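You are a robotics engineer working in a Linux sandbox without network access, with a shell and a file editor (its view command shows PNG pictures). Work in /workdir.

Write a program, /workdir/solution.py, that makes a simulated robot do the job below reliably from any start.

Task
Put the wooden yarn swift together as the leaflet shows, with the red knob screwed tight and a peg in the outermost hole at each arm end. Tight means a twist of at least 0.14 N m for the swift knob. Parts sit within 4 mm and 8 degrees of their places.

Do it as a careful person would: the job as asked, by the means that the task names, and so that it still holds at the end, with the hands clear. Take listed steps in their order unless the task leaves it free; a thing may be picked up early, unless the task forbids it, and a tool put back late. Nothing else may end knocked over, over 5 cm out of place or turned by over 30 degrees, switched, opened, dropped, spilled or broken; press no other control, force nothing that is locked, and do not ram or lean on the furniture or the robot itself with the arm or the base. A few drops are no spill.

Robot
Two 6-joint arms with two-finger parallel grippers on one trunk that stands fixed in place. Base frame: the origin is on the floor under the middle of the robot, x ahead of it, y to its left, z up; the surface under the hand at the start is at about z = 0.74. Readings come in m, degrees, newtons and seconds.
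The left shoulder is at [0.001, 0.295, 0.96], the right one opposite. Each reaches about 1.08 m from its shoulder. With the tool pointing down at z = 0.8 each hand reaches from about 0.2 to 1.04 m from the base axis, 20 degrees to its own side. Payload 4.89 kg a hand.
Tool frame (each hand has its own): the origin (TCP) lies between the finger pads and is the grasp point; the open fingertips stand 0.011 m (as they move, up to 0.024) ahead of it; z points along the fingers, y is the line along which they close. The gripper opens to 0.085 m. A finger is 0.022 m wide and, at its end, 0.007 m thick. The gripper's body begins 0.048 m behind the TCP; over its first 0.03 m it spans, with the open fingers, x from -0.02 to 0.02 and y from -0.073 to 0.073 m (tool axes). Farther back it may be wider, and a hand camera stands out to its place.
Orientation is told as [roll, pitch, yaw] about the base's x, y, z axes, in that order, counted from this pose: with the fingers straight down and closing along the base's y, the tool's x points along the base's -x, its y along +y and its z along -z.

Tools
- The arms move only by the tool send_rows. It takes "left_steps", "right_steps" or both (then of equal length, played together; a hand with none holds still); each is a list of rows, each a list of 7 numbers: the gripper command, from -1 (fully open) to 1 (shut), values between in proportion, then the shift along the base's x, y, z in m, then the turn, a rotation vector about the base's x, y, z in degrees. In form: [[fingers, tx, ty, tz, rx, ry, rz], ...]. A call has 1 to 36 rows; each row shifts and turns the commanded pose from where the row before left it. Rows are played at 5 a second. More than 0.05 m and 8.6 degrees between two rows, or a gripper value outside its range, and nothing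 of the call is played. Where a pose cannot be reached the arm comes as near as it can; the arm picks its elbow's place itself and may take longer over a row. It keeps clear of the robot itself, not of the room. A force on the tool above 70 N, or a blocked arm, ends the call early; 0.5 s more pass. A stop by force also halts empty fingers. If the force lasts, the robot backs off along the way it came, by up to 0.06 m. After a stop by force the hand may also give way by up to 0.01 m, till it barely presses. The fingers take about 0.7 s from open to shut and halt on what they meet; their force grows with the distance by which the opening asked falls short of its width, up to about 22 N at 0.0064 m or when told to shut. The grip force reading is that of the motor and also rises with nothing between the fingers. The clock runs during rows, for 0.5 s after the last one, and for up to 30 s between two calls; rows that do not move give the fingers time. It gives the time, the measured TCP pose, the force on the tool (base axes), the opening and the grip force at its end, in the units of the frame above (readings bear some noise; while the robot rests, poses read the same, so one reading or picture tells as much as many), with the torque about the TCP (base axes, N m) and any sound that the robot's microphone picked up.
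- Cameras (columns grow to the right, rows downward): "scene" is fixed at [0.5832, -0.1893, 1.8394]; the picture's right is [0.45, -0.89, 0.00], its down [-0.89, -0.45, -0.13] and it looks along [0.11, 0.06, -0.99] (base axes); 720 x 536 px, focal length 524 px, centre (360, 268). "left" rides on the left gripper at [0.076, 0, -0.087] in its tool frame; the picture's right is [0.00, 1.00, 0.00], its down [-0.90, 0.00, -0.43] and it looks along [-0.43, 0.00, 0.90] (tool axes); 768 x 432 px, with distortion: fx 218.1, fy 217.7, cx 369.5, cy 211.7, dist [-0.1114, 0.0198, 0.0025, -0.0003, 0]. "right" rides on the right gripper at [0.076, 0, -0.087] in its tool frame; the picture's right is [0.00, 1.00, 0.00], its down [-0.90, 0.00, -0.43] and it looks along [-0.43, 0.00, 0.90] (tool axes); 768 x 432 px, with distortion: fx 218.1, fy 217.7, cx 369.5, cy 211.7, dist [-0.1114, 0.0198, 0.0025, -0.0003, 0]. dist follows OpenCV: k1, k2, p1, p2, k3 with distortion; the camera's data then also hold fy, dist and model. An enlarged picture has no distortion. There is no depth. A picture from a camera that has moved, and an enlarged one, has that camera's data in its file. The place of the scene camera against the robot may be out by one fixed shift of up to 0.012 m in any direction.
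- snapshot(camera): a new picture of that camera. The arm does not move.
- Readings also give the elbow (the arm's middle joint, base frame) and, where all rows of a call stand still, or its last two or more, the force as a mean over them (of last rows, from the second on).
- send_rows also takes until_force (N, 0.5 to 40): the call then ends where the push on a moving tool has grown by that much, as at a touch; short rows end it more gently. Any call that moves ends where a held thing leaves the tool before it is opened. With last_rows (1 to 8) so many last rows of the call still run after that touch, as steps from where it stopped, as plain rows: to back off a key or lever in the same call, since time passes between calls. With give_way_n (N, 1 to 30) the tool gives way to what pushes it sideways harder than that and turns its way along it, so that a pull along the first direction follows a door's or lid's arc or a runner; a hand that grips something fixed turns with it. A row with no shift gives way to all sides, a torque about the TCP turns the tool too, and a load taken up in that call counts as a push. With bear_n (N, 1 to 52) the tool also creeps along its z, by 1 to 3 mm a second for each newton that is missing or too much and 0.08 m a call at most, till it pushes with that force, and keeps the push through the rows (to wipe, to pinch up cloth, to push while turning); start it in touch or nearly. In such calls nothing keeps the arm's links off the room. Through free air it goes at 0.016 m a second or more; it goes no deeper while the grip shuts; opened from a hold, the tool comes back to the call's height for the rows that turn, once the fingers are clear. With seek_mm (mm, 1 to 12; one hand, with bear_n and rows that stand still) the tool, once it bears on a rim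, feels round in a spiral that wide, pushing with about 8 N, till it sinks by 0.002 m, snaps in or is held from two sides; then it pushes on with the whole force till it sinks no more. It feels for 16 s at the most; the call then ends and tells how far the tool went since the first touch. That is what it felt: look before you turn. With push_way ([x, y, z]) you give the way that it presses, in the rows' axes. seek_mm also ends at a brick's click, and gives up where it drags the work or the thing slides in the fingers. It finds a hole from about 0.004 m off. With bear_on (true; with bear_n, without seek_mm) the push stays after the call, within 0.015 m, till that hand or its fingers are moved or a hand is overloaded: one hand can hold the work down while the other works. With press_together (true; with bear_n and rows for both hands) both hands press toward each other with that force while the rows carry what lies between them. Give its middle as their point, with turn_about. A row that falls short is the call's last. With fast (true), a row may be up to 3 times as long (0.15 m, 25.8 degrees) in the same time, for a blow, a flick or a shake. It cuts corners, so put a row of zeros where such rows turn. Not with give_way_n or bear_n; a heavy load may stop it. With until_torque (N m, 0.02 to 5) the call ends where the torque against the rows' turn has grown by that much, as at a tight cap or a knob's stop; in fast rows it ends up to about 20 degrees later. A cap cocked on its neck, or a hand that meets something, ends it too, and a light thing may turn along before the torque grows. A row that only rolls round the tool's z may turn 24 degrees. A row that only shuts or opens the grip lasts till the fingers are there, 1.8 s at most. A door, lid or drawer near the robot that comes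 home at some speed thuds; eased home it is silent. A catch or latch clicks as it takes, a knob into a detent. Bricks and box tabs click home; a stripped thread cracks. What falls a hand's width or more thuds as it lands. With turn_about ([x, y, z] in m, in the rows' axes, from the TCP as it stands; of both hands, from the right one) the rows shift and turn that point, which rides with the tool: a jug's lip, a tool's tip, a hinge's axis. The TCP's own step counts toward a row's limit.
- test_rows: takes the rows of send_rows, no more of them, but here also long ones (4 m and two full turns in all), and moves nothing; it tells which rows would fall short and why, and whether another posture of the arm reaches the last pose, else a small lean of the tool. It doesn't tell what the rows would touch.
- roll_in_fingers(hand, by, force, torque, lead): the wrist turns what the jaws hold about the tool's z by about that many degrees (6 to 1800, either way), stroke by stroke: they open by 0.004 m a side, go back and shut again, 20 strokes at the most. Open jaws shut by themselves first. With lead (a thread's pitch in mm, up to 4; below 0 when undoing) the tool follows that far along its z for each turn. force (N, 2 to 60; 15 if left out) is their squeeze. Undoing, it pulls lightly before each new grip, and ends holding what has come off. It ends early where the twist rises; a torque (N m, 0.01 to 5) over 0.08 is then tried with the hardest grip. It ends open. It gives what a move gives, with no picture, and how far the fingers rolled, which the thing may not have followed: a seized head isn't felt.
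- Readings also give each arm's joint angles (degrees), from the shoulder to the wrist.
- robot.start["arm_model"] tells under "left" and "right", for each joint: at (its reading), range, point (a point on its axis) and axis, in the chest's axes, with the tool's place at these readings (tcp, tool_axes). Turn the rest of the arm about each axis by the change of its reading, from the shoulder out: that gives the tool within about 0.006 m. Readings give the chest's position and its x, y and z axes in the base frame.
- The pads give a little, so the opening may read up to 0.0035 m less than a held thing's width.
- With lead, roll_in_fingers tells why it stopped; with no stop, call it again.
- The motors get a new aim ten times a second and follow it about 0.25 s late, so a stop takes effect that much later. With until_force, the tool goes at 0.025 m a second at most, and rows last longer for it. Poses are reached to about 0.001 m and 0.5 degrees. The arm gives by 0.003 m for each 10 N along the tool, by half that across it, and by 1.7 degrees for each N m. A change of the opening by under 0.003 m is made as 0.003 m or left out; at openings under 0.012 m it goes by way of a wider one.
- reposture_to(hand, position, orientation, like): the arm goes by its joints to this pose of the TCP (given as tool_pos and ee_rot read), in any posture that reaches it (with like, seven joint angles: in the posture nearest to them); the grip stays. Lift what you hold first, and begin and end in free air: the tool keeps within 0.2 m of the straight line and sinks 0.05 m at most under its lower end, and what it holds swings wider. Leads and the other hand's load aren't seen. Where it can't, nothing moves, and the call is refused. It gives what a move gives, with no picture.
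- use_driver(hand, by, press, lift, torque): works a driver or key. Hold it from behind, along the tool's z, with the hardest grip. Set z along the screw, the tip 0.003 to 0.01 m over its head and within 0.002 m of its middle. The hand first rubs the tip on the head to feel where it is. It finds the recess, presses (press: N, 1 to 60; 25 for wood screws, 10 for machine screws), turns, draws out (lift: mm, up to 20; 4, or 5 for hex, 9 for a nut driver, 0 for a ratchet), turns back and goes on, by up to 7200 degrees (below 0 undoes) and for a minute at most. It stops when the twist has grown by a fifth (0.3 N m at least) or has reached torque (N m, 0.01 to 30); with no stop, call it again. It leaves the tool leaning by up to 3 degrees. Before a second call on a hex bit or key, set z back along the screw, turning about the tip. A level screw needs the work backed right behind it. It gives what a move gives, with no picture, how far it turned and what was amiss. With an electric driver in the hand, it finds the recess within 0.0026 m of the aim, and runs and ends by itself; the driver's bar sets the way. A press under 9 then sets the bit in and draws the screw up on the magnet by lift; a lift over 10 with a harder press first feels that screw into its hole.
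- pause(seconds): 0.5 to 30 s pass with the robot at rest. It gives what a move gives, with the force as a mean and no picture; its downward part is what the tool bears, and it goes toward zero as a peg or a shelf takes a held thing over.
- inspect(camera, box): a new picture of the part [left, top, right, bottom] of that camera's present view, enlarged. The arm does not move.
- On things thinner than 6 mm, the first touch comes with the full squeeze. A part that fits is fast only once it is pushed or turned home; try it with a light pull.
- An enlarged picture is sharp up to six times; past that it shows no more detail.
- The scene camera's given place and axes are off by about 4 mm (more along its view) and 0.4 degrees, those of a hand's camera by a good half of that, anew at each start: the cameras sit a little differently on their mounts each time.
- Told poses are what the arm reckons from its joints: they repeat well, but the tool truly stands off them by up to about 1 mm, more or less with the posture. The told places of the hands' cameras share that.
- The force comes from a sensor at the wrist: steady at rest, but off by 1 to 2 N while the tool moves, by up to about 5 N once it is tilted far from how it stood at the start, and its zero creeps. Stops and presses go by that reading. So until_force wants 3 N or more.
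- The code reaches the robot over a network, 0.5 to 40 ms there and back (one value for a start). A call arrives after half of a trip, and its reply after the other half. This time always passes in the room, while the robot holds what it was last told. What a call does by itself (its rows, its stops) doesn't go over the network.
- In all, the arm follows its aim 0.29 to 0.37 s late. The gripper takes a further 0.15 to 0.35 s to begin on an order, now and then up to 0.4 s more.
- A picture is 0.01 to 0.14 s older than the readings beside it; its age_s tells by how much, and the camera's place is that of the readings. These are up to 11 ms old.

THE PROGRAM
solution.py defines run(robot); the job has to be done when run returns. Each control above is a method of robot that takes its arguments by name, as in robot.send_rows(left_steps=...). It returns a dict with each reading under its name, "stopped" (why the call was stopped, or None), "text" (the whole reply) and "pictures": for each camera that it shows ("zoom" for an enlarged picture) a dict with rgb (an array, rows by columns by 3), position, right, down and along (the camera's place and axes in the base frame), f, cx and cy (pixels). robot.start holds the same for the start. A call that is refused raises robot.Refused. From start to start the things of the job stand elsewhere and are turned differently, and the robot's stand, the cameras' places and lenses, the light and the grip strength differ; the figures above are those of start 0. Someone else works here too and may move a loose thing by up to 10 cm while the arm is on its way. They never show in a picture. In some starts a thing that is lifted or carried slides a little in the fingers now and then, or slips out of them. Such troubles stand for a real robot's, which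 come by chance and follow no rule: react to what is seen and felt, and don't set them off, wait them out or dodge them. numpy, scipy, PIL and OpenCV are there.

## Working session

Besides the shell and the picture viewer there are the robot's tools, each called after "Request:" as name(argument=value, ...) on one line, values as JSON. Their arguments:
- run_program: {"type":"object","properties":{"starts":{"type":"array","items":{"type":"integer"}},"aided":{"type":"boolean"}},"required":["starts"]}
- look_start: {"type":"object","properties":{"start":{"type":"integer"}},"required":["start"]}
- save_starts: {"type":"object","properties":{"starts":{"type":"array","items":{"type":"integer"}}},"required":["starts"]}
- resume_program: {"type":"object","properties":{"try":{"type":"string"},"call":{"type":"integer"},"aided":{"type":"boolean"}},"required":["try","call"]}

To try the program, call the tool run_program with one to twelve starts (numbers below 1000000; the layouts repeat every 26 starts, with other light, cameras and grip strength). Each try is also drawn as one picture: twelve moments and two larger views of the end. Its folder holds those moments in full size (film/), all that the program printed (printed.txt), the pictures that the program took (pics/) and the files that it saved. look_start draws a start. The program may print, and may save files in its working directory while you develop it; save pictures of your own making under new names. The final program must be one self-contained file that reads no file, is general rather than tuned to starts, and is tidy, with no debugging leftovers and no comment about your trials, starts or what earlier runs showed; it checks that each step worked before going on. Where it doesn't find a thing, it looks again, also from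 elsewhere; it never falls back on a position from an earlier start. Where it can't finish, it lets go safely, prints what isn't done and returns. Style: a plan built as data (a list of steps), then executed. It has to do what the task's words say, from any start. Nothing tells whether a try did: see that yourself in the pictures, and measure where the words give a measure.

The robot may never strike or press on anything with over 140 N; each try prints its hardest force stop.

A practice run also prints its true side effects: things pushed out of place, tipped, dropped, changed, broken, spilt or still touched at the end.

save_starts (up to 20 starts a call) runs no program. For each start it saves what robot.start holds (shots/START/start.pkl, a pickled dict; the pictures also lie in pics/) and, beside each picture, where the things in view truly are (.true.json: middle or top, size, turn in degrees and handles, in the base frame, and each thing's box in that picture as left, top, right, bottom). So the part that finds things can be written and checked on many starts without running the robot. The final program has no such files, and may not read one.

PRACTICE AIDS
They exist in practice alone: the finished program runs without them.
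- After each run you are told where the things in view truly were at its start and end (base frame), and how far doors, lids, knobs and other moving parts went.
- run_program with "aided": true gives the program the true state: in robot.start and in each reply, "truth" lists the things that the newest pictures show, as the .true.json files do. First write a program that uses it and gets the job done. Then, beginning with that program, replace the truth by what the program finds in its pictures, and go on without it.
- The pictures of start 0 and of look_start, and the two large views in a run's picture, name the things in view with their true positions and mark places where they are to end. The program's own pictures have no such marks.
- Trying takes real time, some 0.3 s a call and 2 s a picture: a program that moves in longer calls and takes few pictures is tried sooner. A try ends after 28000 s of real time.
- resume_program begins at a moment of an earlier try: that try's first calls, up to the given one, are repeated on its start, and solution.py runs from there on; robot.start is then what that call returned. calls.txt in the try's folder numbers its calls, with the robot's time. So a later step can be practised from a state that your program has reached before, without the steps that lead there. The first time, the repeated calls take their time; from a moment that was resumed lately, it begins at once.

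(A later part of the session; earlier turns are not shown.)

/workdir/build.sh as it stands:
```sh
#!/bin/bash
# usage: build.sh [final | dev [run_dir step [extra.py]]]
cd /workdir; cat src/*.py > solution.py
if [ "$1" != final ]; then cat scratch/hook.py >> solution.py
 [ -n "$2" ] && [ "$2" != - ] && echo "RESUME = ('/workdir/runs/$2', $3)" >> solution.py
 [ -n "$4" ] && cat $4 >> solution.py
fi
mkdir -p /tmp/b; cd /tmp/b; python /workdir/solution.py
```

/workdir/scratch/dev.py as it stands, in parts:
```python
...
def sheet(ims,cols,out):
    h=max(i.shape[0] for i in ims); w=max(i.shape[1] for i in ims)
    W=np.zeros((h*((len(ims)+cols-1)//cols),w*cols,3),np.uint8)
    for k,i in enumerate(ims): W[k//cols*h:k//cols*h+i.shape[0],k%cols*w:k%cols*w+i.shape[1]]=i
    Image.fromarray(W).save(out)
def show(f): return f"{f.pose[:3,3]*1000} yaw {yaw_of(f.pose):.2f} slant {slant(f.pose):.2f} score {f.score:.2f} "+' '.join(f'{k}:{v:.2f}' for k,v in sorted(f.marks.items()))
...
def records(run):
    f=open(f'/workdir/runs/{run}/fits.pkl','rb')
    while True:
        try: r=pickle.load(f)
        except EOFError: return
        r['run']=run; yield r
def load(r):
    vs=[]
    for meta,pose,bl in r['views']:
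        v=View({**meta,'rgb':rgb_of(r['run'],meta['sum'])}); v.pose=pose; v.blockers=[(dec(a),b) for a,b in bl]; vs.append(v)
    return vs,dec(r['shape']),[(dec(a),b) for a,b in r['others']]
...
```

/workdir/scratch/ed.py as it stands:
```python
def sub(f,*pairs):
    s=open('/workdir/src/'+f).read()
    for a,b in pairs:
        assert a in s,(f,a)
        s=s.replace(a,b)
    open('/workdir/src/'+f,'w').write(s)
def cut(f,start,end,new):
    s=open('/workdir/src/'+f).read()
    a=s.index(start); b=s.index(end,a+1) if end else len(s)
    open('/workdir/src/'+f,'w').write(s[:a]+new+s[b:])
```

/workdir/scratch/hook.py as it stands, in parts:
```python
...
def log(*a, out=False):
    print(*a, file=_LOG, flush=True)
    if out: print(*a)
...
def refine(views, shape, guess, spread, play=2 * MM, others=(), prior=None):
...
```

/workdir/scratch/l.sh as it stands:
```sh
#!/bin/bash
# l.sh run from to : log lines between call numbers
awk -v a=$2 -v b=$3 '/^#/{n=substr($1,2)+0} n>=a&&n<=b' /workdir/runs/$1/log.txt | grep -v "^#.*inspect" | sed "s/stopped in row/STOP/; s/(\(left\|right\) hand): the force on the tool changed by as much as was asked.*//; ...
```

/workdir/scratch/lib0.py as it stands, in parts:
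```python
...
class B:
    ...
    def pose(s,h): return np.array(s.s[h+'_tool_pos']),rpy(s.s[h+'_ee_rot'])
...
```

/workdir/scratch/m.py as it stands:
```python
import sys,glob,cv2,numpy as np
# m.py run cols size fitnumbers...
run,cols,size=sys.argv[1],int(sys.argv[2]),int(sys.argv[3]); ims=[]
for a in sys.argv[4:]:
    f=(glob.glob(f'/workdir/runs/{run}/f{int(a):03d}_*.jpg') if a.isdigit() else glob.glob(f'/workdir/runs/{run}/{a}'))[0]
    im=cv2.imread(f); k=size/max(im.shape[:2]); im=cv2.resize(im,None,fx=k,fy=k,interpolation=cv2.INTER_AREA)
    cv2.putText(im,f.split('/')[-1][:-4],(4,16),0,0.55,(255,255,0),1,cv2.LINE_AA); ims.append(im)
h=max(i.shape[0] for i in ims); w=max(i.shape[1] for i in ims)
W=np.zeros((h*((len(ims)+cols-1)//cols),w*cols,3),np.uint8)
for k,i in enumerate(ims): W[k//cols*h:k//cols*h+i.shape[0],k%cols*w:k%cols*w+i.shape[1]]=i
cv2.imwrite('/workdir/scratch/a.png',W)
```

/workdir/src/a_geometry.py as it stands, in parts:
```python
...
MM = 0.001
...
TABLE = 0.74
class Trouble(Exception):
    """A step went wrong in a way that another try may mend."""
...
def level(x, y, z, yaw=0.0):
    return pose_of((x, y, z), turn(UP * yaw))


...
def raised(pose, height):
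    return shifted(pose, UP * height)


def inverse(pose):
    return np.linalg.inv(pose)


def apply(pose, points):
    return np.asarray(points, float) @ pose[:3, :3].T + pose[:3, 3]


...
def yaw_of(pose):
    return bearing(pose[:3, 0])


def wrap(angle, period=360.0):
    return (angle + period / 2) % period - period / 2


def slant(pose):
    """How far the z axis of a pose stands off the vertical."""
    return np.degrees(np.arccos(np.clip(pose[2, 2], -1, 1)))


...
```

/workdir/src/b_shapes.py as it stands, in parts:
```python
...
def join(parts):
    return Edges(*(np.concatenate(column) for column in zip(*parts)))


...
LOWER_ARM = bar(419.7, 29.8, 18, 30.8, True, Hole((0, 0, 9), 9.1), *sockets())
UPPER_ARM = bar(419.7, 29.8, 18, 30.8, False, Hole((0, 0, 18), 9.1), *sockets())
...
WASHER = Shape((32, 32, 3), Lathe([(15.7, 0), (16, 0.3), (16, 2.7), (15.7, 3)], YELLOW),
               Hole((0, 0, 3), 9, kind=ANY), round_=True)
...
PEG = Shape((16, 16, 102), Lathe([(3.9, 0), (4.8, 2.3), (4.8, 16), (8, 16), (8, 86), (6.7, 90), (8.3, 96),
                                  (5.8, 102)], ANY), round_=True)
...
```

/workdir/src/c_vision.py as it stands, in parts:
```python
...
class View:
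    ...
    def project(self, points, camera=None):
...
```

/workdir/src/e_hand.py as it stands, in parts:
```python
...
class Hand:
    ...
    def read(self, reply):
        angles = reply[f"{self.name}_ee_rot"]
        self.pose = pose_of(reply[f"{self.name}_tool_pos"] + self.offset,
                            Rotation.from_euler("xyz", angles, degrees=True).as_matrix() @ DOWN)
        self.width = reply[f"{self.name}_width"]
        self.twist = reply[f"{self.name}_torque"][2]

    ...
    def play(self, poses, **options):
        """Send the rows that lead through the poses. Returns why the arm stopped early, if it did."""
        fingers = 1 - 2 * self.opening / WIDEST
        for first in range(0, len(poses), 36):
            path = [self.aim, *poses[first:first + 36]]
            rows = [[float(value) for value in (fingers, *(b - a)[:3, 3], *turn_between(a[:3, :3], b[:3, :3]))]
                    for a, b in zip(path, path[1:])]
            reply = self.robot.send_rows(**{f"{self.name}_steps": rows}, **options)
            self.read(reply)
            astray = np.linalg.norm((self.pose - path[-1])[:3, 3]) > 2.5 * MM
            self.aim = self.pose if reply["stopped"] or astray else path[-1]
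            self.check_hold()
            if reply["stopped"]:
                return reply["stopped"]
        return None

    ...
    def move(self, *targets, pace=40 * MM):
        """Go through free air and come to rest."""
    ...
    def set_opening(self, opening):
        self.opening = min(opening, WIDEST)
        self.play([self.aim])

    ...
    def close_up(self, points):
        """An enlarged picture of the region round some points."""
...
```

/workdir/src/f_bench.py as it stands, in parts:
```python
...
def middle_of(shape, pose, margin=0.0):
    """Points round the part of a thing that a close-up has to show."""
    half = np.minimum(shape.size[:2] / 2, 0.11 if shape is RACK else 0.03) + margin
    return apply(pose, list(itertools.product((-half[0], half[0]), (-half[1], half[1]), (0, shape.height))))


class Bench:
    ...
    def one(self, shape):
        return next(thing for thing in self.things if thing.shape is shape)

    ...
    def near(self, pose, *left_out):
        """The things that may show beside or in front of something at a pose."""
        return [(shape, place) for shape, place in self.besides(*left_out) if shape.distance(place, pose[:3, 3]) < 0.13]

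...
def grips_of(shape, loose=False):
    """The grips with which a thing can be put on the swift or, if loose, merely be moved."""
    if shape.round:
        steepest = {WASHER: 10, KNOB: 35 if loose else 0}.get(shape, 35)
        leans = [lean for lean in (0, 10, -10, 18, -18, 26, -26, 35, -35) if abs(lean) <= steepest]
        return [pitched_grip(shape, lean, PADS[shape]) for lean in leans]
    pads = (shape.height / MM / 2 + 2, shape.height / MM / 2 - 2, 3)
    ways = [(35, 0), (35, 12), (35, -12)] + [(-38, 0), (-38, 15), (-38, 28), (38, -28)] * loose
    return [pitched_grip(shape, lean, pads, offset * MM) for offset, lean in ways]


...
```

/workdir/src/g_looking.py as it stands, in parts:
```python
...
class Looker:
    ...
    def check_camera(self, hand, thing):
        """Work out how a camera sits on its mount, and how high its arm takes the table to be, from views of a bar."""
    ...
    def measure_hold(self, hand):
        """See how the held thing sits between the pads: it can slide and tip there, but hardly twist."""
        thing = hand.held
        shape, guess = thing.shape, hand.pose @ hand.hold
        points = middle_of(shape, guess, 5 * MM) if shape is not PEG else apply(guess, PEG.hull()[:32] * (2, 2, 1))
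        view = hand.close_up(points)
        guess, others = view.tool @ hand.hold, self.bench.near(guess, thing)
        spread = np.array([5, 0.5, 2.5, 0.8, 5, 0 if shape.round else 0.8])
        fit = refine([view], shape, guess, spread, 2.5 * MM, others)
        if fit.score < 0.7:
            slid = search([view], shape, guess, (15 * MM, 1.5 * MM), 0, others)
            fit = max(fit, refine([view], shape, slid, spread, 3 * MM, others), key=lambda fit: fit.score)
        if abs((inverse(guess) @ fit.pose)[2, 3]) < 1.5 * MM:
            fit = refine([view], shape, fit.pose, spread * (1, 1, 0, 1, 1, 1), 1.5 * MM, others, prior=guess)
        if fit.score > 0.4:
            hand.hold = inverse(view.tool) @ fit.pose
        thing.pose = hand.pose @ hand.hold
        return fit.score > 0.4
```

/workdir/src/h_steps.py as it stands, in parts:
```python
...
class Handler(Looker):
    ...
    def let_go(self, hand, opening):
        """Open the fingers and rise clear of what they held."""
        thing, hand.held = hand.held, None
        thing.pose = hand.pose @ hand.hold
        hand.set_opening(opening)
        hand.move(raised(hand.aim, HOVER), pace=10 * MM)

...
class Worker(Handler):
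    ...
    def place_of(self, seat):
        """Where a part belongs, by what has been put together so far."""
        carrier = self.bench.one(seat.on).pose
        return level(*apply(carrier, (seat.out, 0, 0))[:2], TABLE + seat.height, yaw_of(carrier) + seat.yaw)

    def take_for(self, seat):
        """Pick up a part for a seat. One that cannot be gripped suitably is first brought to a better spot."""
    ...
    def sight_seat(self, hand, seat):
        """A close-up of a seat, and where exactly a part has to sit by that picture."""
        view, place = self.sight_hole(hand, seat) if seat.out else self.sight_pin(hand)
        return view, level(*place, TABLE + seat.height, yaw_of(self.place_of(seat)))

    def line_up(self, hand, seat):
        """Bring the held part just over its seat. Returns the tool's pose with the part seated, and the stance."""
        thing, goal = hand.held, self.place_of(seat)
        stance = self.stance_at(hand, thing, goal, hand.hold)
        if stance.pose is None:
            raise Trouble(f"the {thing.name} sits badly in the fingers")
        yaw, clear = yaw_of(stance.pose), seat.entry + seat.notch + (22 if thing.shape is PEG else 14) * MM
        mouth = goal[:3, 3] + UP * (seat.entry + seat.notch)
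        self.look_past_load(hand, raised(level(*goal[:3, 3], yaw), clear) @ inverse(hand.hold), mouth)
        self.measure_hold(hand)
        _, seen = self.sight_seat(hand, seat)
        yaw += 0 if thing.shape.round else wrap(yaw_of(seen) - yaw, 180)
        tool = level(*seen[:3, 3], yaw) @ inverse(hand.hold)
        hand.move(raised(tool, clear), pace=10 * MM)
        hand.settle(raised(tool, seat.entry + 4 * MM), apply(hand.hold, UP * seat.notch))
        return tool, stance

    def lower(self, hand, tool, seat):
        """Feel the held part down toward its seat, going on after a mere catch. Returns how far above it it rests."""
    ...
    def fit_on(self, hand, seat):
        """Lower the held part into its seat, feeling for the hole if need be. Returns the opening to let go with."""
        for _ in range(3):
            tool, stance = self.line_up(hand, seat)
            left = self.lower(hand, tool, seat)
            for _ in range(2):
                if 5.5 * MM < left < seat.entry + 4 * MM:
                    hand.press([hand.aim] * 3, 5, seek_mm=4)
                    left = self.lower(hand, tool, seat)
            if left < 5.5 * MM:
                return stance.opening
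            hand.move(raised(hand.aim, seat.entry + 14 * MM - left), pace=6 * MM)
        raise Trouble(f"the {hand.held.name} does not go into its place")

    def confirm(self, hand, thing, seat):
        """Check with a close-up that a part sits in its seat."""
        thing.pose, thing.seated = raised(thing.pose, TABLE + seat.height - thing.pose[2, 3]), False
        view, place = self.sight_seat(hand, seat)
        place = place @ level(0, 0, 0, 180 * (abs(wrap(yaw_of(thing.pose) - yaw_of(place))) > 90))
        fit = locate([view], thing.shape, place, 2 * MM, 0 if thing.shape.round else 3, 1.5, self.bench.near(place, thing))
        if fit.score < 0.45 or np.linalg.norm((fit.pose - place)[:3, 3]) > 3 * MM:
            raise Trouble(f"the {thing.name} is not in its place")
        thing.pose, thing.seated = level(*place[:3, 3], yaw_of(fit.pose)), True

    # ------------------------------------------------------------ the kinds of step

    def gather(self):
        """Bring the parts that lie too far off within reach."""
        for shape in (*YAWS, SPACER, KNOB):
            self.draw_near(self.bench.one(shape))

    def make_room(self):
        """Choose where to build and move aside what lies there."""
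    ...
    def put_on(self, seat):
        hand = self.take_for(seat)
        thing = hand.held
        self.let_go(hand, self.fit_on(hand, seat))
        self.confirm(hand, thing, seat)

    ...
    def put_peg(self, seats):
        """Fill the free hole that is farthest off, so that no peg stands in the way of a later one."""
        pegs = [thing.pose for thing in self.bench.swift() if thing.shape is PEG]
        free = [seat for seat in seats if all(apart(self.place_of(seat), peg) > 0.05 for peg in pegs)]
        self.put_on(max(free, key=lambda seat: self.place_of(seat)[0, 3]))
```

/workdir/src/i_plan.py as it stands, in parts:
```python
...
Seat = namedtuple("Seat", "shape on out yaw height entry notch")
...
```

View /workdir/scratch/a.png

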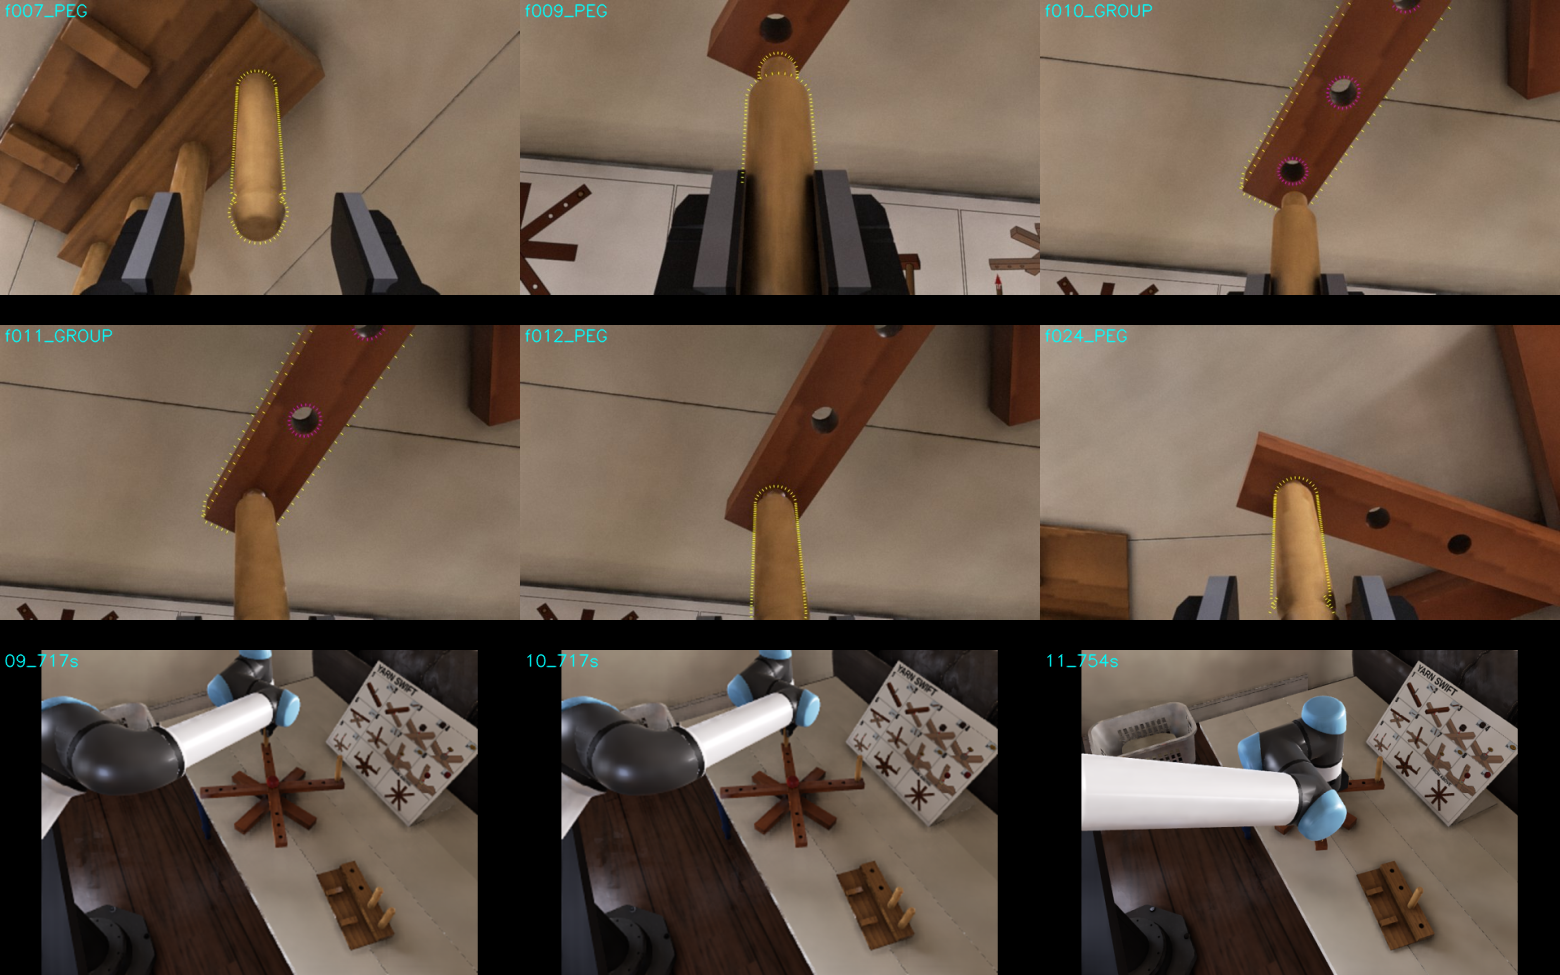

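```bash
cd /workdir && cat > scratch/t12.py <<'EOF'
exec(open('/workdir/scratch/dev.py').read())
R={r['n']:r for r in records('032_start4')}
ims=[]
for n in (9,12,18,24):
    r=R[n]; vs,sh,ot=load(r); g=r['guess']
    best=max((refine(vs,sh,raised(g,z*MM),(1,1,4,4,4,0),3*MM,ot) for z in (0,6,12)),key=lambda f:f.score)
    print(n,show(best), (best.pose-g)[:3,3]*1000)
    v=vs[0]; p=v.project(apply(g,[(0,0,.02)]))[0].astype(int); im=v.rgb.astype(np.uint8)
    x=max(0,p[0]-150); y=max(0,p[1]-110); ims.append(cv2.resize(im[y:y+240,x:x+300],None,fx=2.4,fy=2.4,interpolation=cv2.INTER_CUBIC))
sheet(ims,2,'/workdir/scratch/a.png')
EOF
python scratch/t12.py; grep -n "^#26[6-9]\|^#28[6-9]\|^#290\|^#30[4-9]\|^#260" runs/032_start4/log.txt | cut -c1-200
```

```text
9 [ 929.93 -171.57  828.55] yaw 7.36 slant 1.57 score 0.94 body:0.94 [ 0.02  0.07 -0.19]
12 [ 930.9  -171.08  800.77] yaw -22.24 slant 4.57 score 0.96 body:0.96 [ 0.08 -0.78  9.77]
18 [826.52  76.95 800.11] yaw 67.67 slant 4.06 score 0.96 body:0.96 [-0.76  1.06  9.11]
24 [ 682.67 -275.81  801.16] yaw 67.90 slant 2.32 score 0.93 body:0.93 [-0.31 -1.56 10.16]
42:#260 t665.0 send r 6r d[ 0.  0. 30.]  -> [ 812.9 -415.7  850.3] [-0.1, -9.9, -60.3] w15.7 F[-0.3, 0.2, 0.0] T[-0.05, -0.06, -0.01]   e78.5
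52:#266 t674.4 send r 8r d[ 0.   0.  -8.8] {'until_force': 4.0} -> [ 927.2 -172.5  877.1] [0.2, -11.9, 7.3] w15.7 F[0.0, 0.3, 0.8] T[-0.07, 0.01, 0.0]   e44.6
53:#267 t675.7 send r 3r d[ 0.  0. -7.] {'until_force': 4.0} -> [ 927.7 -172.5  870.9] [0.2, -11.9, 7.3] w15.7 F[0.2, 0.5, 1.8] T[-0.11, -0.02, -0.02]   e44.9
54:#268 t677.7 send r 6r d[ 0.  0. -7.] {'until_force': 4.0} -> [ 927.5 -172.6  867.6] [0.2, -11.9, 7.3] w15.7 F[0.0, 0.4, 3.4] T[-0.08, 0.02, 0.0] stopped in row 6 (right hand): the force on the tool
56:#269 t678.9 send r 1r d[0. 0. 0.]  -> [ 927.5 -172.5  866.6] [0.2, -11.9, 7.3] w30.4 F[0.1, 0.8, 1.1] T[-0.13, 0.03, -0.02]   e45.2
82:#286 t711.8 send r 8r d[ 0.   0.  -8.9] {'until_force': 4.0} -> [824.7  76.  875.6] [-0.2, -10.8, 27.9] w15.7 F[0.0, 0.1, 1.0] T[-0.07, 0.04, 0.0]   e39.4
83:#287 t713.0 send r 3r d[ 0.  0. -7.] {'until_force': 4.0} -> [824.6  75.8 869.4] [-0.2, -10.8, 27.9] w15.7 F[-0.1, -0.3, 1.6] T[-0.1, 0.05, 0.0]   e39.9
84:#288 t714.9 send r 6r d[ 0.  0. -7.] {'until_force': 4.0} -> [824.4  75.4 866.6] [-0.2, -10.8, 27.9] w15.7 F[-0.2, -0.1, 2.8] T[-0.14, 0.03, -0.02] stopped in row 6 (right hand): the force on the t
85:#289 t716.8 send r 5r d[ 0.  0. -5.] {'until_force': 4.0} -> [824.4  75.4 865.3] [-0.2, -10.8, 27.9] w15.7 F[-0.1, -0.2, 3.6] T[-0.11, 0.03, -0.02] stopped in row 5 (right hand): the force on the t
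87:#290 t718.1 send r 1r d[0. 0. 0.]  -> [824.6  75.9 863.8] [-0.2, -10.9, 27.9] w30.4 F[0.3, 0.1, 0.4] T[-0.03, 0.05, 0.0]   e40.3
110:#304 t745.3 send r 8r d[ 0.   0.  -9.1] {'until_force': 4.0} -> [ 679.8 -276.7  876.2] [0.3, -1.8, -2.6] w16.0 F[-0.4, -0.7, 0.9] T[0.03, -0.03, 0.01]   e97.9
111:#305 t746.6 send r 3r d[ 0.  0. -7.] {'until_force': 4.0} -> [ 679.6 -276.8  869.6] [0.3, -1.8, -2.6] w16.0 F[0.1, -0.5, 2.2] T[0.0, 0.04, 0.02]   e98.3
112:#306 t748.4 send r 6r d[ 0.  0. -7.] {'until_force': 4.0} -> [ 680.2 -276.8  864.7] [0.2, -1.9, -2.6] w16.0 F[0.0, -1.0, 5.8] T[-0.04, 0.07, 0.02]   e98.5
114:#307 t750.5 send r 1r d[0. 0. 0.]  -> [ 680.1 -276.8  865. ] [0.3, -1.8, -2.6] w30.4 F[0.4, -0.1, 0.7] T[0.0, 0.05, 0.01]   e98.5
115:#308 t752.5 send r 7r d[ 0.  0. 45.]  -> [ 679.6 -276.8  906.7] [0.3, -1.8, -2.6] w30.4 F[-0.1, -0.1, 0.2] T[0.02, -0.01, -0.01]   e96.2
116:#309 t753.8 send r 3r d[0.6 0.  3. ]  -> [ 680.  -275.8  909.9] [0.3, -1.8, -2.6] w30.4 F[0.4, -0.2, 0.1] T[0.01, 0.05, 0.0]   e95.9
```

View /workdir/scratch/a.png

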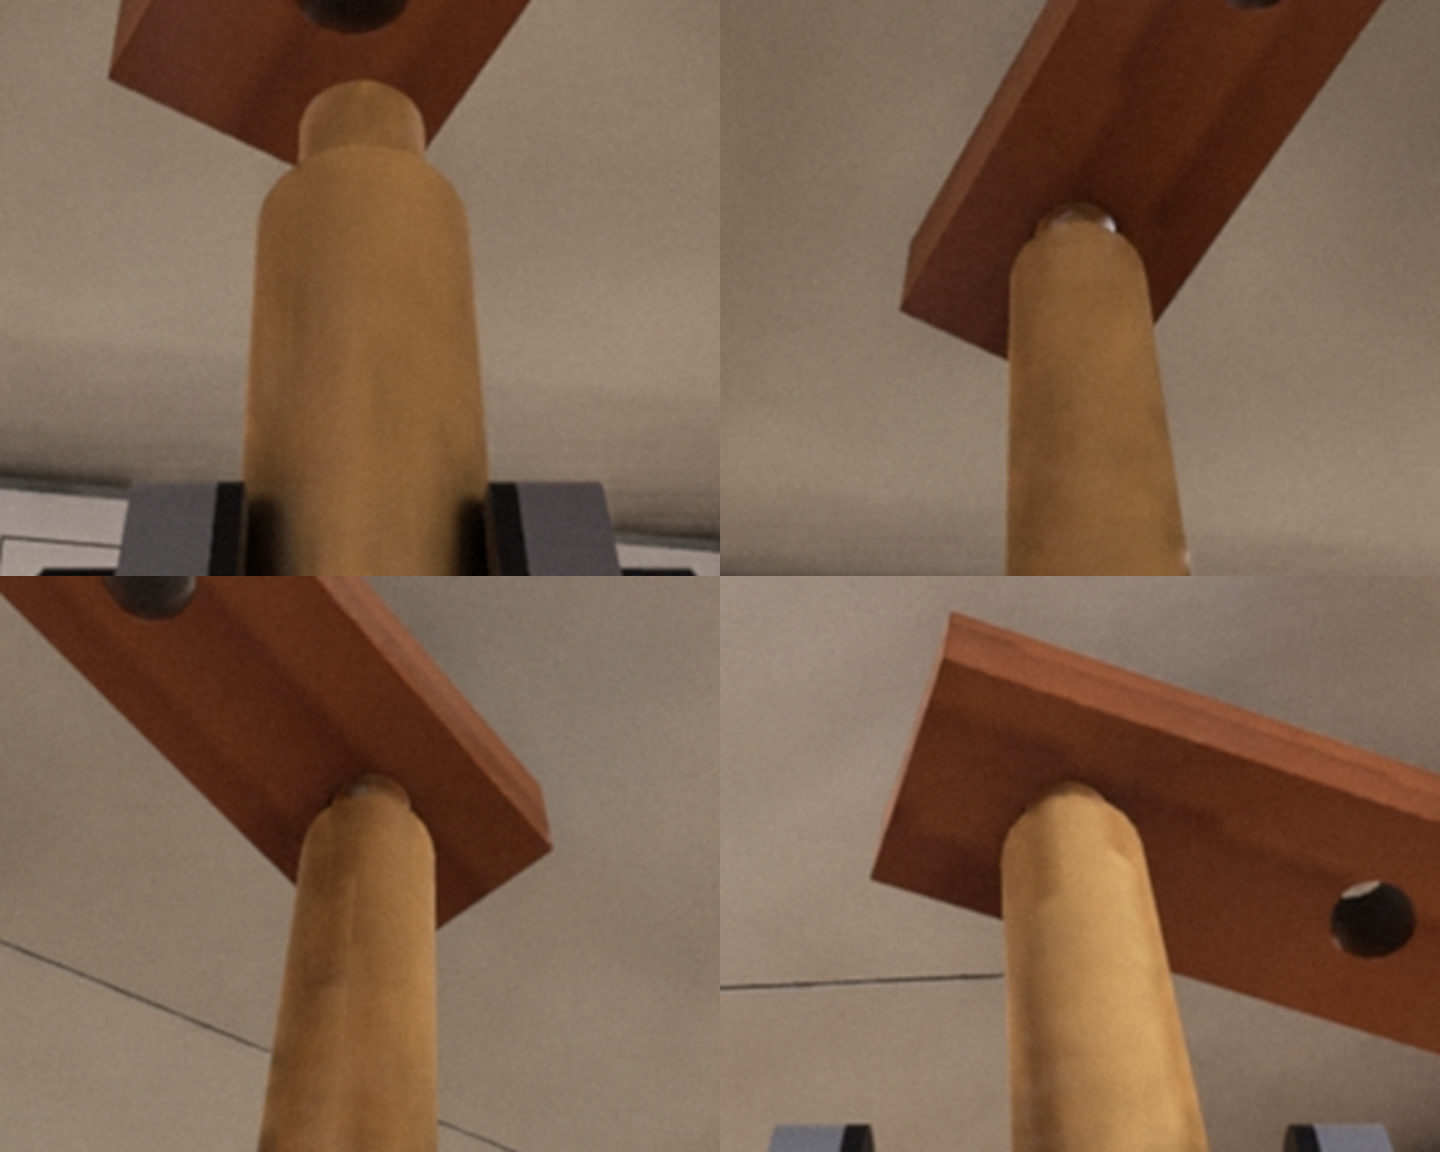

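```bash
cd /workdir && cat > scratch/x_peg.py <<'EOF'
PLAN = PLAN[:15]
def extra(w):
    hand = w.hands[1]; hand.aim = hand.pose; hand.opening = 0
    for k in range(14):
        hand.play([raised(hand.aim, -z * MM) for z in (1, 2, 2, 2)])
        if k % 3 == 1: hand.close_up(middle_of(WASHER, raised(hand.pose, -0.07), 25 * MM))
    hand.move(raised(hand.aim, 18 * MM), pace=3 * MM)
    hand.set_opening(30 * MM)
    hand.move(raised(hand.aim, 45 * MM), pace=10 * MM)
    hand.close_up(middle_of(WASHER, level(.682, -.276, .807), 25 * MM))
EOF
./build.sh dev 032_start4 15 scratch/x_peg.py
```

```text
(no output)
```

Request:
resume_program(try="runs/032_start4", call=306)

```text
start 4: the program ran to its end; ended at 777 s after 24 calls; force stops 0; side effects: none; picture: runs/033_start4/film.png
truly, at the start (base frame, m): 
truly, at the end (base frame, m): swift foot with axle middle [0.755, -0.101, 0.781], turned 112.0 degrees; swift cross foot middle [0.755, -0.101, 0.752], turned 23.0 degrees; swift hub middle [0.755, -0.101, 0.775], turned -133.0 degrees; swift arm middle [0.755, -0.101, 0.798], turned -22.0 degrees; swift arm middle [0.754, -0.102, 0.798], turned 68.0 degrees; yarn peg middle [0.927, -0.172, 0.854], turned -33.0 degrees; yarn peg middle [0.824, 0.072, 0.855], turned -13.0 degrees; yarn peg middle [0.796, -0.516, 0.797], turned -100.0 degrees; yarn peg middle [0.681, -0.279, 0.843], turned -34.0 degrees; brass washer middle [0.755, -0.102, 0.808], turned -76.0 degrees; swift knob middle [0.755, -0.101, 0.824], turned 102.0 degrees; peg block middle [0.768, -0.486, 0.751], turned -100.0 degrees
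== end 15 (call 292, t 0, real 0)
```

```bash
cd /workdir && scratch/l.sh 033_start4 0 400 200; python scratch/m.py 033_start4 3 520 $(cd runs/033_start4; ls pics/*zoom*.png | tail -6) 'film/06*' 'film/08*' 'film/11*'
```

```text
== end 15 (call 292, t 0, real 0)
#293 t749.9 r 4r d[0. 0. -2.] -> [679.8 -276.9 863. ] [0.2, -2.0, -2.7] w16.0 F[-0.1, -1.2, 6.9] T[-0.02, 0.03, 0.02] e98.7
 TEXT 
#294 t751.3 r 4r d[0. 0. -2.] -> [680.5 -276.9 861.2] [0.2, -2.0, -2.6] w16.0 F[0.2, -0.9, 8.0] T[-0.04, 0.03, 0.01] e98.7
#296 t752.8 r 4r d[0. 0. -2.] -> [680.1 -276.6 859.9] [0.2, -2.0, -2.6] w16.0 F[-0.2, -1.0, 8.8] T[-0.05, 0.04, 0.01] e98.9
#297 t754.3 r 4r d[0. 0. -2.] -> [680.2 -276.7 857.7] [0.2, -2.0, -2.6] w16.0 F[-0.4, -0.8, 8.8] T[-0.05, -0.01, 0.0] e98.9
#298 t755.7 r 4r d[0. 0. -2.] -> [680.3 -276.5 855.3] [0.2, -2.0, -2.6] w16.0 F[-0.2, -1.2, 8.9] T[0.01, 0.02, 0.01] e99.0
#300 t757.2 r 4r d[0. 0. -2.] -> [680.3 -276.4 853.6] [0.2, -2.0, -2.7] w16.0 F[-0.2, -1.0, 9.0] T[-0.05, 0.01, 0.02] e99.0
#301 t758.7 r 4r d[0. 0. -2.] -> [680.7 -276.7 852.4] [0.3, -2.0, -2.6] w16.0 F[-0.8, -1.3, 11.0] T[0.01, 0.03, 0.04] e99.1
#302 t760.1 r 4r d[0. 0. -2.] -> [680.9 -276.7 851.7] [0.3, -2.1, -2.6] w16.0 F[-0.9, -1.7, 12.7] T[-0.01, 0.02, 0.02] e99.1
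#304 t761.6 r 4r d[0. 0. -2.] -> [681.3 -277. 851. ] [0.4, -2.2, -2.6] w16.0 F[-1.4, -2.2, 15.1] T[0.03, -0.02, 0.04] e99.2
#305 t763.0 r 4r d[0. 0. -2.] -> [681.6 -277.1 849.8] [0.5, -2.3, -2.7] w16.0 F[-1.2, -2.6, 17.6] T[0.06, -0.05, -0.01] e99.4
#306 t764.5 r 4r d[0. 0. -2.] -> [681. -276.8 849.1] [0.6, -2.4, -2.7] w16.0 F[-1.3, -3.5, 20.3] T[0.13, -0.05, -0.02] e99.5
#308 t766.0 r 4r d[0. 0. -2.] -> [681.8 -277.1 847.6] [0.6, -2.4, -2.7] w16.0 F[-1.5, -3.7, 21.0] T[0.22, -0.06, -0.01] e99.5
#309 t767.4 r 4r d[0. 0. -2.] -> [681.3 -277. 846. ] [0.6, -2.4, -2.7] w16.0 F[-1.4, -3.6, 21.0] T[0.19, -0.04, 0.0] e99.6
#310 t768.9 r 4r d[0. 0. -2.] -> [681.6 -277.2 843.6] [0.7, -2.3, -2.6] w16.0 F[-1.4, -2.9, 20.8] T[0.16, -0.01, 0.02] e99.6
#312 t771.4 r 9r d[0. 0. 18.] -> [680.6 -276.2 852.1] [0.5, -1.9, -2.6] w16.0 F[1.1, 1.9, 0.5] T[0.16, -0.01, 0.03] e99.1
#313 t773.2 r 6r d[0.4 -0.6 9. ] -> [680.1 -276.6 861.3] [0.2, -2.3, -2.6] w16.0 F[-0.1, 0.3, -0.1] T[-0.02, 0.0, 0.0] e99.0
#314 t774.5 r 1r d[0. 0. 0.] -> [680. -276.6 861.3] [0.2, -2.3, -2.6] w30.4 F[0.1, 0.2, -0.1] T[-0.04, 0.02, -0.01] e99.0
#315 t776.5 r 7r d[0. 0. 45.] -> [680.2 -277. 906.3] [0.2, -2.3, -2.6] w30.4 F[-0.1, -0.2, 0.0] T[0.02, -0.02, 0.0] e96.5
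```

View /workdir/scratch/a.png

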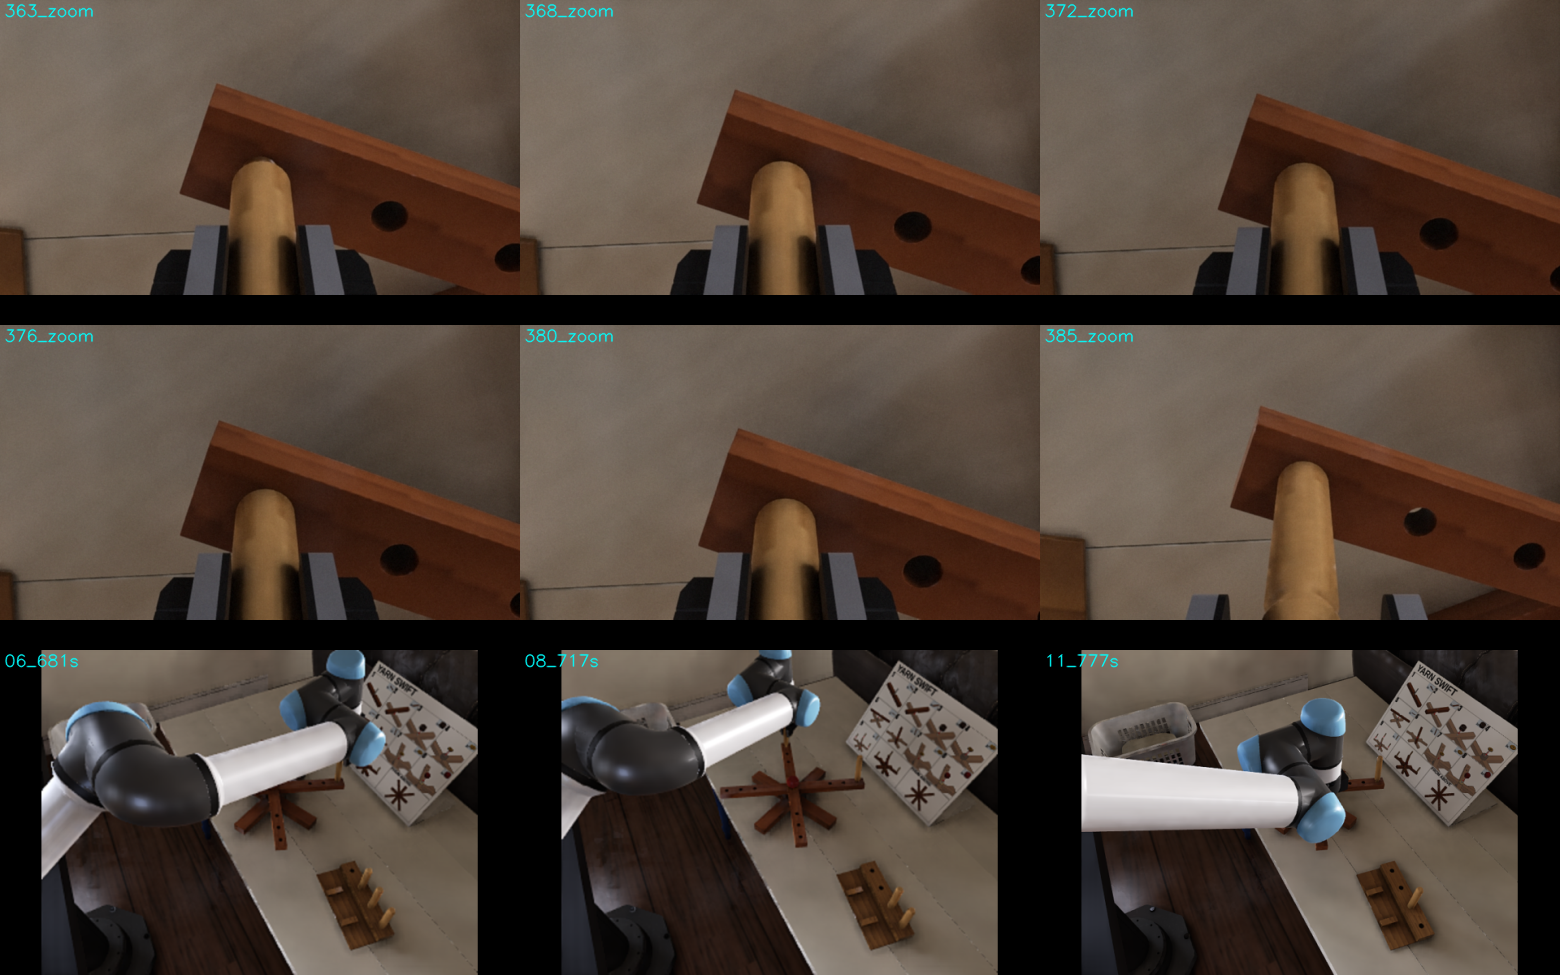

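```bash
cd /workdir && cat > /tmp/e.py <<'EOF'
exec(open('/workdir/scratch/ed.py').read())
cut('h_steps.py', "    def confirm(", "    # ------------------------------------------------------------ the kinds", '''    def confirm(self, hand, thing, seat):
        """Check with a close-up that a part sits in its seat, all the way down."""
        thing.pose, thing.seated = raised(thing.pose, TABLE + seat.height - thing.pose[2, 3]), False
        view, place = self.sight_seat(hand, seat)
        place = place @ level(0, 0, 0, 180 * (abs(wrap(yaw_of(thing.pose) - yaw_of(place))) > 90))
        spread = (0.4, 0.4, 5, 3, 3, 0) if thing.shape is PEG else (0.5, 0.5, 5, 0, 0, 0 if thing.shape.round else 3)
        fit = max((refine([view], thing.shape, raised(place, lift), spread, 3 * MM, self.bench.near(place, thing), place)
                   for lift in (0, 5 * MM, 10 * MM)), key=lambda fit: fit.score)
        if fit.score < 0.45 or (fit.pose - place)[2, 3] > 2.8 * MM:
            raise Trouble(f"the {thing.name} is not in its place")
        thing.pose, thing.seated = level(*place[:3, 3], yaw_of(fit.pose)), True

''')
sub('h_steps.py', ("Returns the opening to let go with.", "Returns as line_up does."), ("                return stance.opening\n", "                return tool, stance\n"),
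 ("self.let_go(hand, self.fit_on(hand, seat))", "_, stance = self.fit_on(hand, seat)\n        self.let_go(hand, stance.opening)"),
 ("        self.put_on(max(free, key=lambda seat: self.place_of(seat)[0, 3]))\n", '''        seat = max(free, key=lambda seat: self.place_of(seat)[0, 3])
        hand = self.take_for(seat)
        peg = hand.held
        tool, stance = self.fit_on(hand, seat)
        for k in range(8):
            hand.play([raised(hand.aim, -z * MM) for z in (1, 2, 3, 3)])
            if hand.push > 15: break
        hand.move(raised(hand.aim, (tool - hand.pose)[2, 3] + 3 * MM), pace=3 * MM)
        self.let_go(hand, stance.opening)
        self.confirm(hand, peg, seat)
'''))
sub('e_hand.py', ('''        self.twist = reply''', '''        self.push = reply[f"{self.name}_force"][2]
        self.twist = reply'''), ("self.aim = self.pose if reply[\"stopped\"] or astray else path[-1]", "self.aim = self.pose if reply[\"stopped\"] or astray else path[-1]"))
sub('g_looking.py', ('''            fit = refine([view], shape, fit.pose, spread * (1, 1, 0, 1, 1, 1), 1.5 * MM, others, prior=guess)
''', '''            tipped = not shape.round or slant(inverse(guess) @ fit.pose) > 3
            fit = refine([view], shape, fit.pose, spread * (1, 1, 0, tipped, tipped, 1), 1.5 * MM, others, prior=guess)
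'''))
sub('f_bench.py', ("if abs(lean) <= steepest]", "if abs(lean) <= steepest and (lean >= 0 or shape is not PEG)]"))
EOF
python /tmp/e.py; ./build.sh dev 032_start4 13
```

```text
(no output)
```

Request:
resume_program(try="runs/032_start4", call=253)

```text
start 4: the program ran to its end; ended at 692 s after 26 calls; force stops 0; side effects: none; picture: runs/034_start4/film.png
truly, at the start (base frame, m): 
truly, at the end (base frame, m): swift foot with axle middle [0.755, -0.102, 0.781], turned 112.0 degrees; swift cross foot middle [0.754, -0.102, 0.752], turned 23.0 degrees; swift hub middle [0.755, -0.102, 0.775], turned -133.0 degrees; swift arm middle [0.755, -0.102, 0.798], turned -22.0 degrees; swift arm middle [0.755, -0.102, 0.798], turned 67.0 degrees; yarn peg middle [0.931, -0.174, 0.848], turned -34.0 degrees; yarn peg middle [0.805, -0.467, 0.797], turned -100.0 degrees; yarn peg middle [0.796, -0.516, 0.797], turned -100.0 degrees; yarn peg middle [0.787, -0.565, 0.797], turned -100.0 degrees; brass washer middle [0.755, -0.102, 0.808], turned -77.0 degrees; swift knob middle [0.755, -0.102, 0.824], turned 102.0 degrees; swift leaflet middle [1.149, -0.16, 0.873], turned -90.0 degrees; peg block middle [0.768, -0.486, 0.751], turned -100.0 degrees
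== 13 put in the first peg (call 253, t 0, real 0)
   LOWER left 1.4 of 16 PEG
Traceback (most recent call last):
  File "solution.py", line 1813, in run
    action(w, *details)
    ~~~~~~^^^^^^^^^^^^^
  File "solution.py", line 1673, in put_peg
    self.confirm(hand, peg, seat)
    ~~~~~~~~~~~~^^^^^^^^^^^^^^^^^
  File "solution.py", line 1588, in confirm
    raise Trouble(f"the {thing.name} is not in its place")
<run_path>.Trouble: the peg is not in its place
```

```bash
cd /workdir && scratch/l.sh 034_start4 260 400 200
```

```text
#260 t665.5 r 15r d[116.3 243.5 53.3] -> [930.2 -172.5 903.6] [0.0, -9.9, 7.3] w15.7 F[-0.2, 0.1, 0.5] T[-0.04, -0.01, -0.01] e38.2
 fit2 PEG #261 [930.6 -172. 827.7] yaw 7.3 sl 2.0 d[0.2 0.2 -1.4] score 0.93 body:0.93
 fit3 PEG #261 [930.1 -171.8 829.1] yaw 7.3 sl 0.1 d[-0.5 0.2 1.4] score 0.91 body:0.91
 HOLD True [13.1 0.4 73.1] [-0. 10. -0.]
 fit4 GROUP #262 [929.5 -172. 788.9] yaw -22.4 sl 0.0 d[0. 0.3 0.1] score 1.00 end:1.00 side:1.00 sockets:1.00
#263 t667.2 r 3r d[0.3 -0. 0. ] -> [930.1 -172.5 903.6] [0.0, -9.9, 7.3] w15.7 F[-0.3, 0.1, 0.7] T[-0.03, -0.02, -0.01] e38.3
#264 t669.0 r 6r d[-0.3 0.1 -18.3] -> [929.7 -172.1 885.6] [0.0, -9.9, 7.3] w15.7 F[-0.1, 0.5, 0.7] T[-0.08, 0.01, -0.02] e39.9
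#265 t671.3 r 8r d[0. 0. -9.3] uf4.0 -> [929.6 -172.2 875.7] [0.0, -10.0, 7.3] w15.7 F[0.4, 0.1, 0.8] T[-0.05, 0.01, 0.0] e40.6
#266 t672.5 r 3r d[0. 0. -7.] uf4.0 -> [930.1 -172.5 870. ] [0.0, -10.0, 7.3] w15.7 F[0.0, 0.0, 2.4] T[-0.04, -0.05, 0.0] e40.9
#267 t674.4 r 6r d[0. 0. -7.] uf4.0 -> [929.9 -171.9 866.7] [0.0, -10.0, 7.3] w15.7 F[0.1, 0.2, 3.1] T[-0.04, 0.0, 0.0] STOP 6 
 LOWER left 1.4 of 16 PEG
#268 t675.9 r 4r d[0. 0. -3.] -> [930.2 -171.8 865.3] [0.0, -10.0, 7.3] w15.7 F[-0.1, 0.2, 5.3] T[-0.03, 0.04, 0.01] e41.2
#269 t677.3 r 4r d[0. 0. -3.] -> [930. -171.8 863.5] [0.1, -10.1, 7.3] w15.7 F[-0.6, 0.5, 7.4] T[-0.03, 0.09, 0.0] e41.4
#270 t678.8 r 4r d[0. 0. -3.] -> [929.9 -171.8 861.4] [0.1, -10.1, 7.3] w15.7 F[-1.1, 0.8, 9.0] T[-0.06, 0.08, 0.0] e41.6
#271 t680.2 r 4r d[0. 0. -3.] -> [929.7 -172. 859.9] [0.1, -10.1, 7.3] w15.7 F[-0.8, 0.5, 10.7] T[0.01, 0.1, 0.0] e41.9
#272 t681.6 r 4r d[0. 0. -3.] -> [930.4 -171.9 857. ] [0.0, -10.1, 7.3] w15.7 F[-0.6, 0.6, 10.8] T[-0.09, 0.06, 0.0] e41.8
#273 t683.1 r 4r d[0. 0. -3.] -> [930.7 -172.4 855.1] [0.1, -10.3, 7.2] w15.7 F[0.7, 0.8, 13.3] T[-0.07, 0.0, -0.05] e42.1
#274 t684.5 r 4r d[0. 0. -3.] -> [931.4 -172.3 853.9] [0.1, -10.3, 7.2] w15.7 F[1.3, -0.2, 15.3] T[-0.05, 0.0, -0.05] e41.9
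#275 t686.6 r 7r d[0. 0. 14.4] -> [929.9 -172.1 860.8] [0.0, -10.0, 7.3] w15.7 F[-0.1, 0.3, 3.1] T[-0.05, 0.08, 0.01] e41.5
#276 t688.2 r 5r d[1.5 -0.2 7.5] -> [930.9 -172.7 867.4] [0.3, -10.3, 7.2] w15.7 F[-1.5, 1.0, 0.3] T[-0.04, 0.08, -0.03] e41.4
#277 t689.5 r 1r d[0. 0. 0.] -> [931.7 -173.3 867.3] [0.3, -10.3, 7.2] w30.4 F[-0.1, 0.5, -0.1] T[-0.09, -0.02, -0.02] e41.2
#278 t691.5 r 7r d[0. 0. 45.] -> [931.4 -172.7 911.8] [0.3, -10.3, 7.2] w30.4 F[-0.1, 0.3, 0.2] T[-0.05, -0.02, -0.02] e37.6
 fit5 GROUP #279 [930.1 -171.9 788.9] yaw -22.3 sl 0.0 d[0.6 0.2 0.1] score 1.00 end:1.00 side:1.00 sockets:1.00
 fit6 PEG #279 [930.2 -171.9 796.1] yaw -22.3 sl 1.0 d[0.1 -0.1 5.1] score 0.96 body:0.96
 fit7 PEG #279 [930.2 -171.9 796.1] yaw -22.3 sl 1.0 d[0.1 -0.1 0.1] score 0.96 body:0.96
 fit8 PEG #279 [930.2 -171.9 796.1] yaw -22.3 sl 0.9 d[0.1 -0.1 -4.9] score 0.96 body:0.96
Traceback (most recent call last):
 File "solution.py", line 1813, in run
 action(w, *details)
 ~~~~~~^^^^^^^^^^^^^
 File "solution.py", line 1673, in put_peg
 self.confirm(hand, peg, seat)
 ~~~~~~~~~~~~^^^^^^^^^^^^^^^^^
 File "solution.py", line 1588, in confirm
 raise Trouble(f"the {thing.name} is not in its place")
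<run_path>.Trouble: the peg is not in its place
```

```bash
cd /workdir && cat > scratch/x_fit.py <<'EOF'
PLAN = PLAN[:1]
def extra(w):
    hand = w.hands[1]
    arm = min((w.bench.one(s) for s in (LOWER_ARM, UPPER_ARM)), key=lambda a: a.pose[1, 3])
    w.check_camera(hand, arm)
    for out in (0.11, -0.11):
        seat = Seat(PEG, arm.shape, out, 0, 2 * MM, 16 * MM, 0.0)
        hand = w.take_for(seat); peg = hand.held
        tool, stance = w.line_up(hand, seat)
        w.lower(hand, tool, seat)
        prof = []
        for k in range(16):
            hand.play([raised(hand.aim, -z * MM) for z in (1, 2, 2, 2)])
            prof.append(f'{(hand.pose - tool)[2, 3] * 1000:.1f}:{hand.push:.1f}')
            if (hand.pose - tool)[2, 3] < -5 * MM: break
        log('PROFILE', hand.name, ' '.join(prof), out=True)
        w.let_go(hand, stance.opening); peg.seated = True
EOF
./build.sh dev - 0 scratch/x_fit.py
```

```text
(no output)
```

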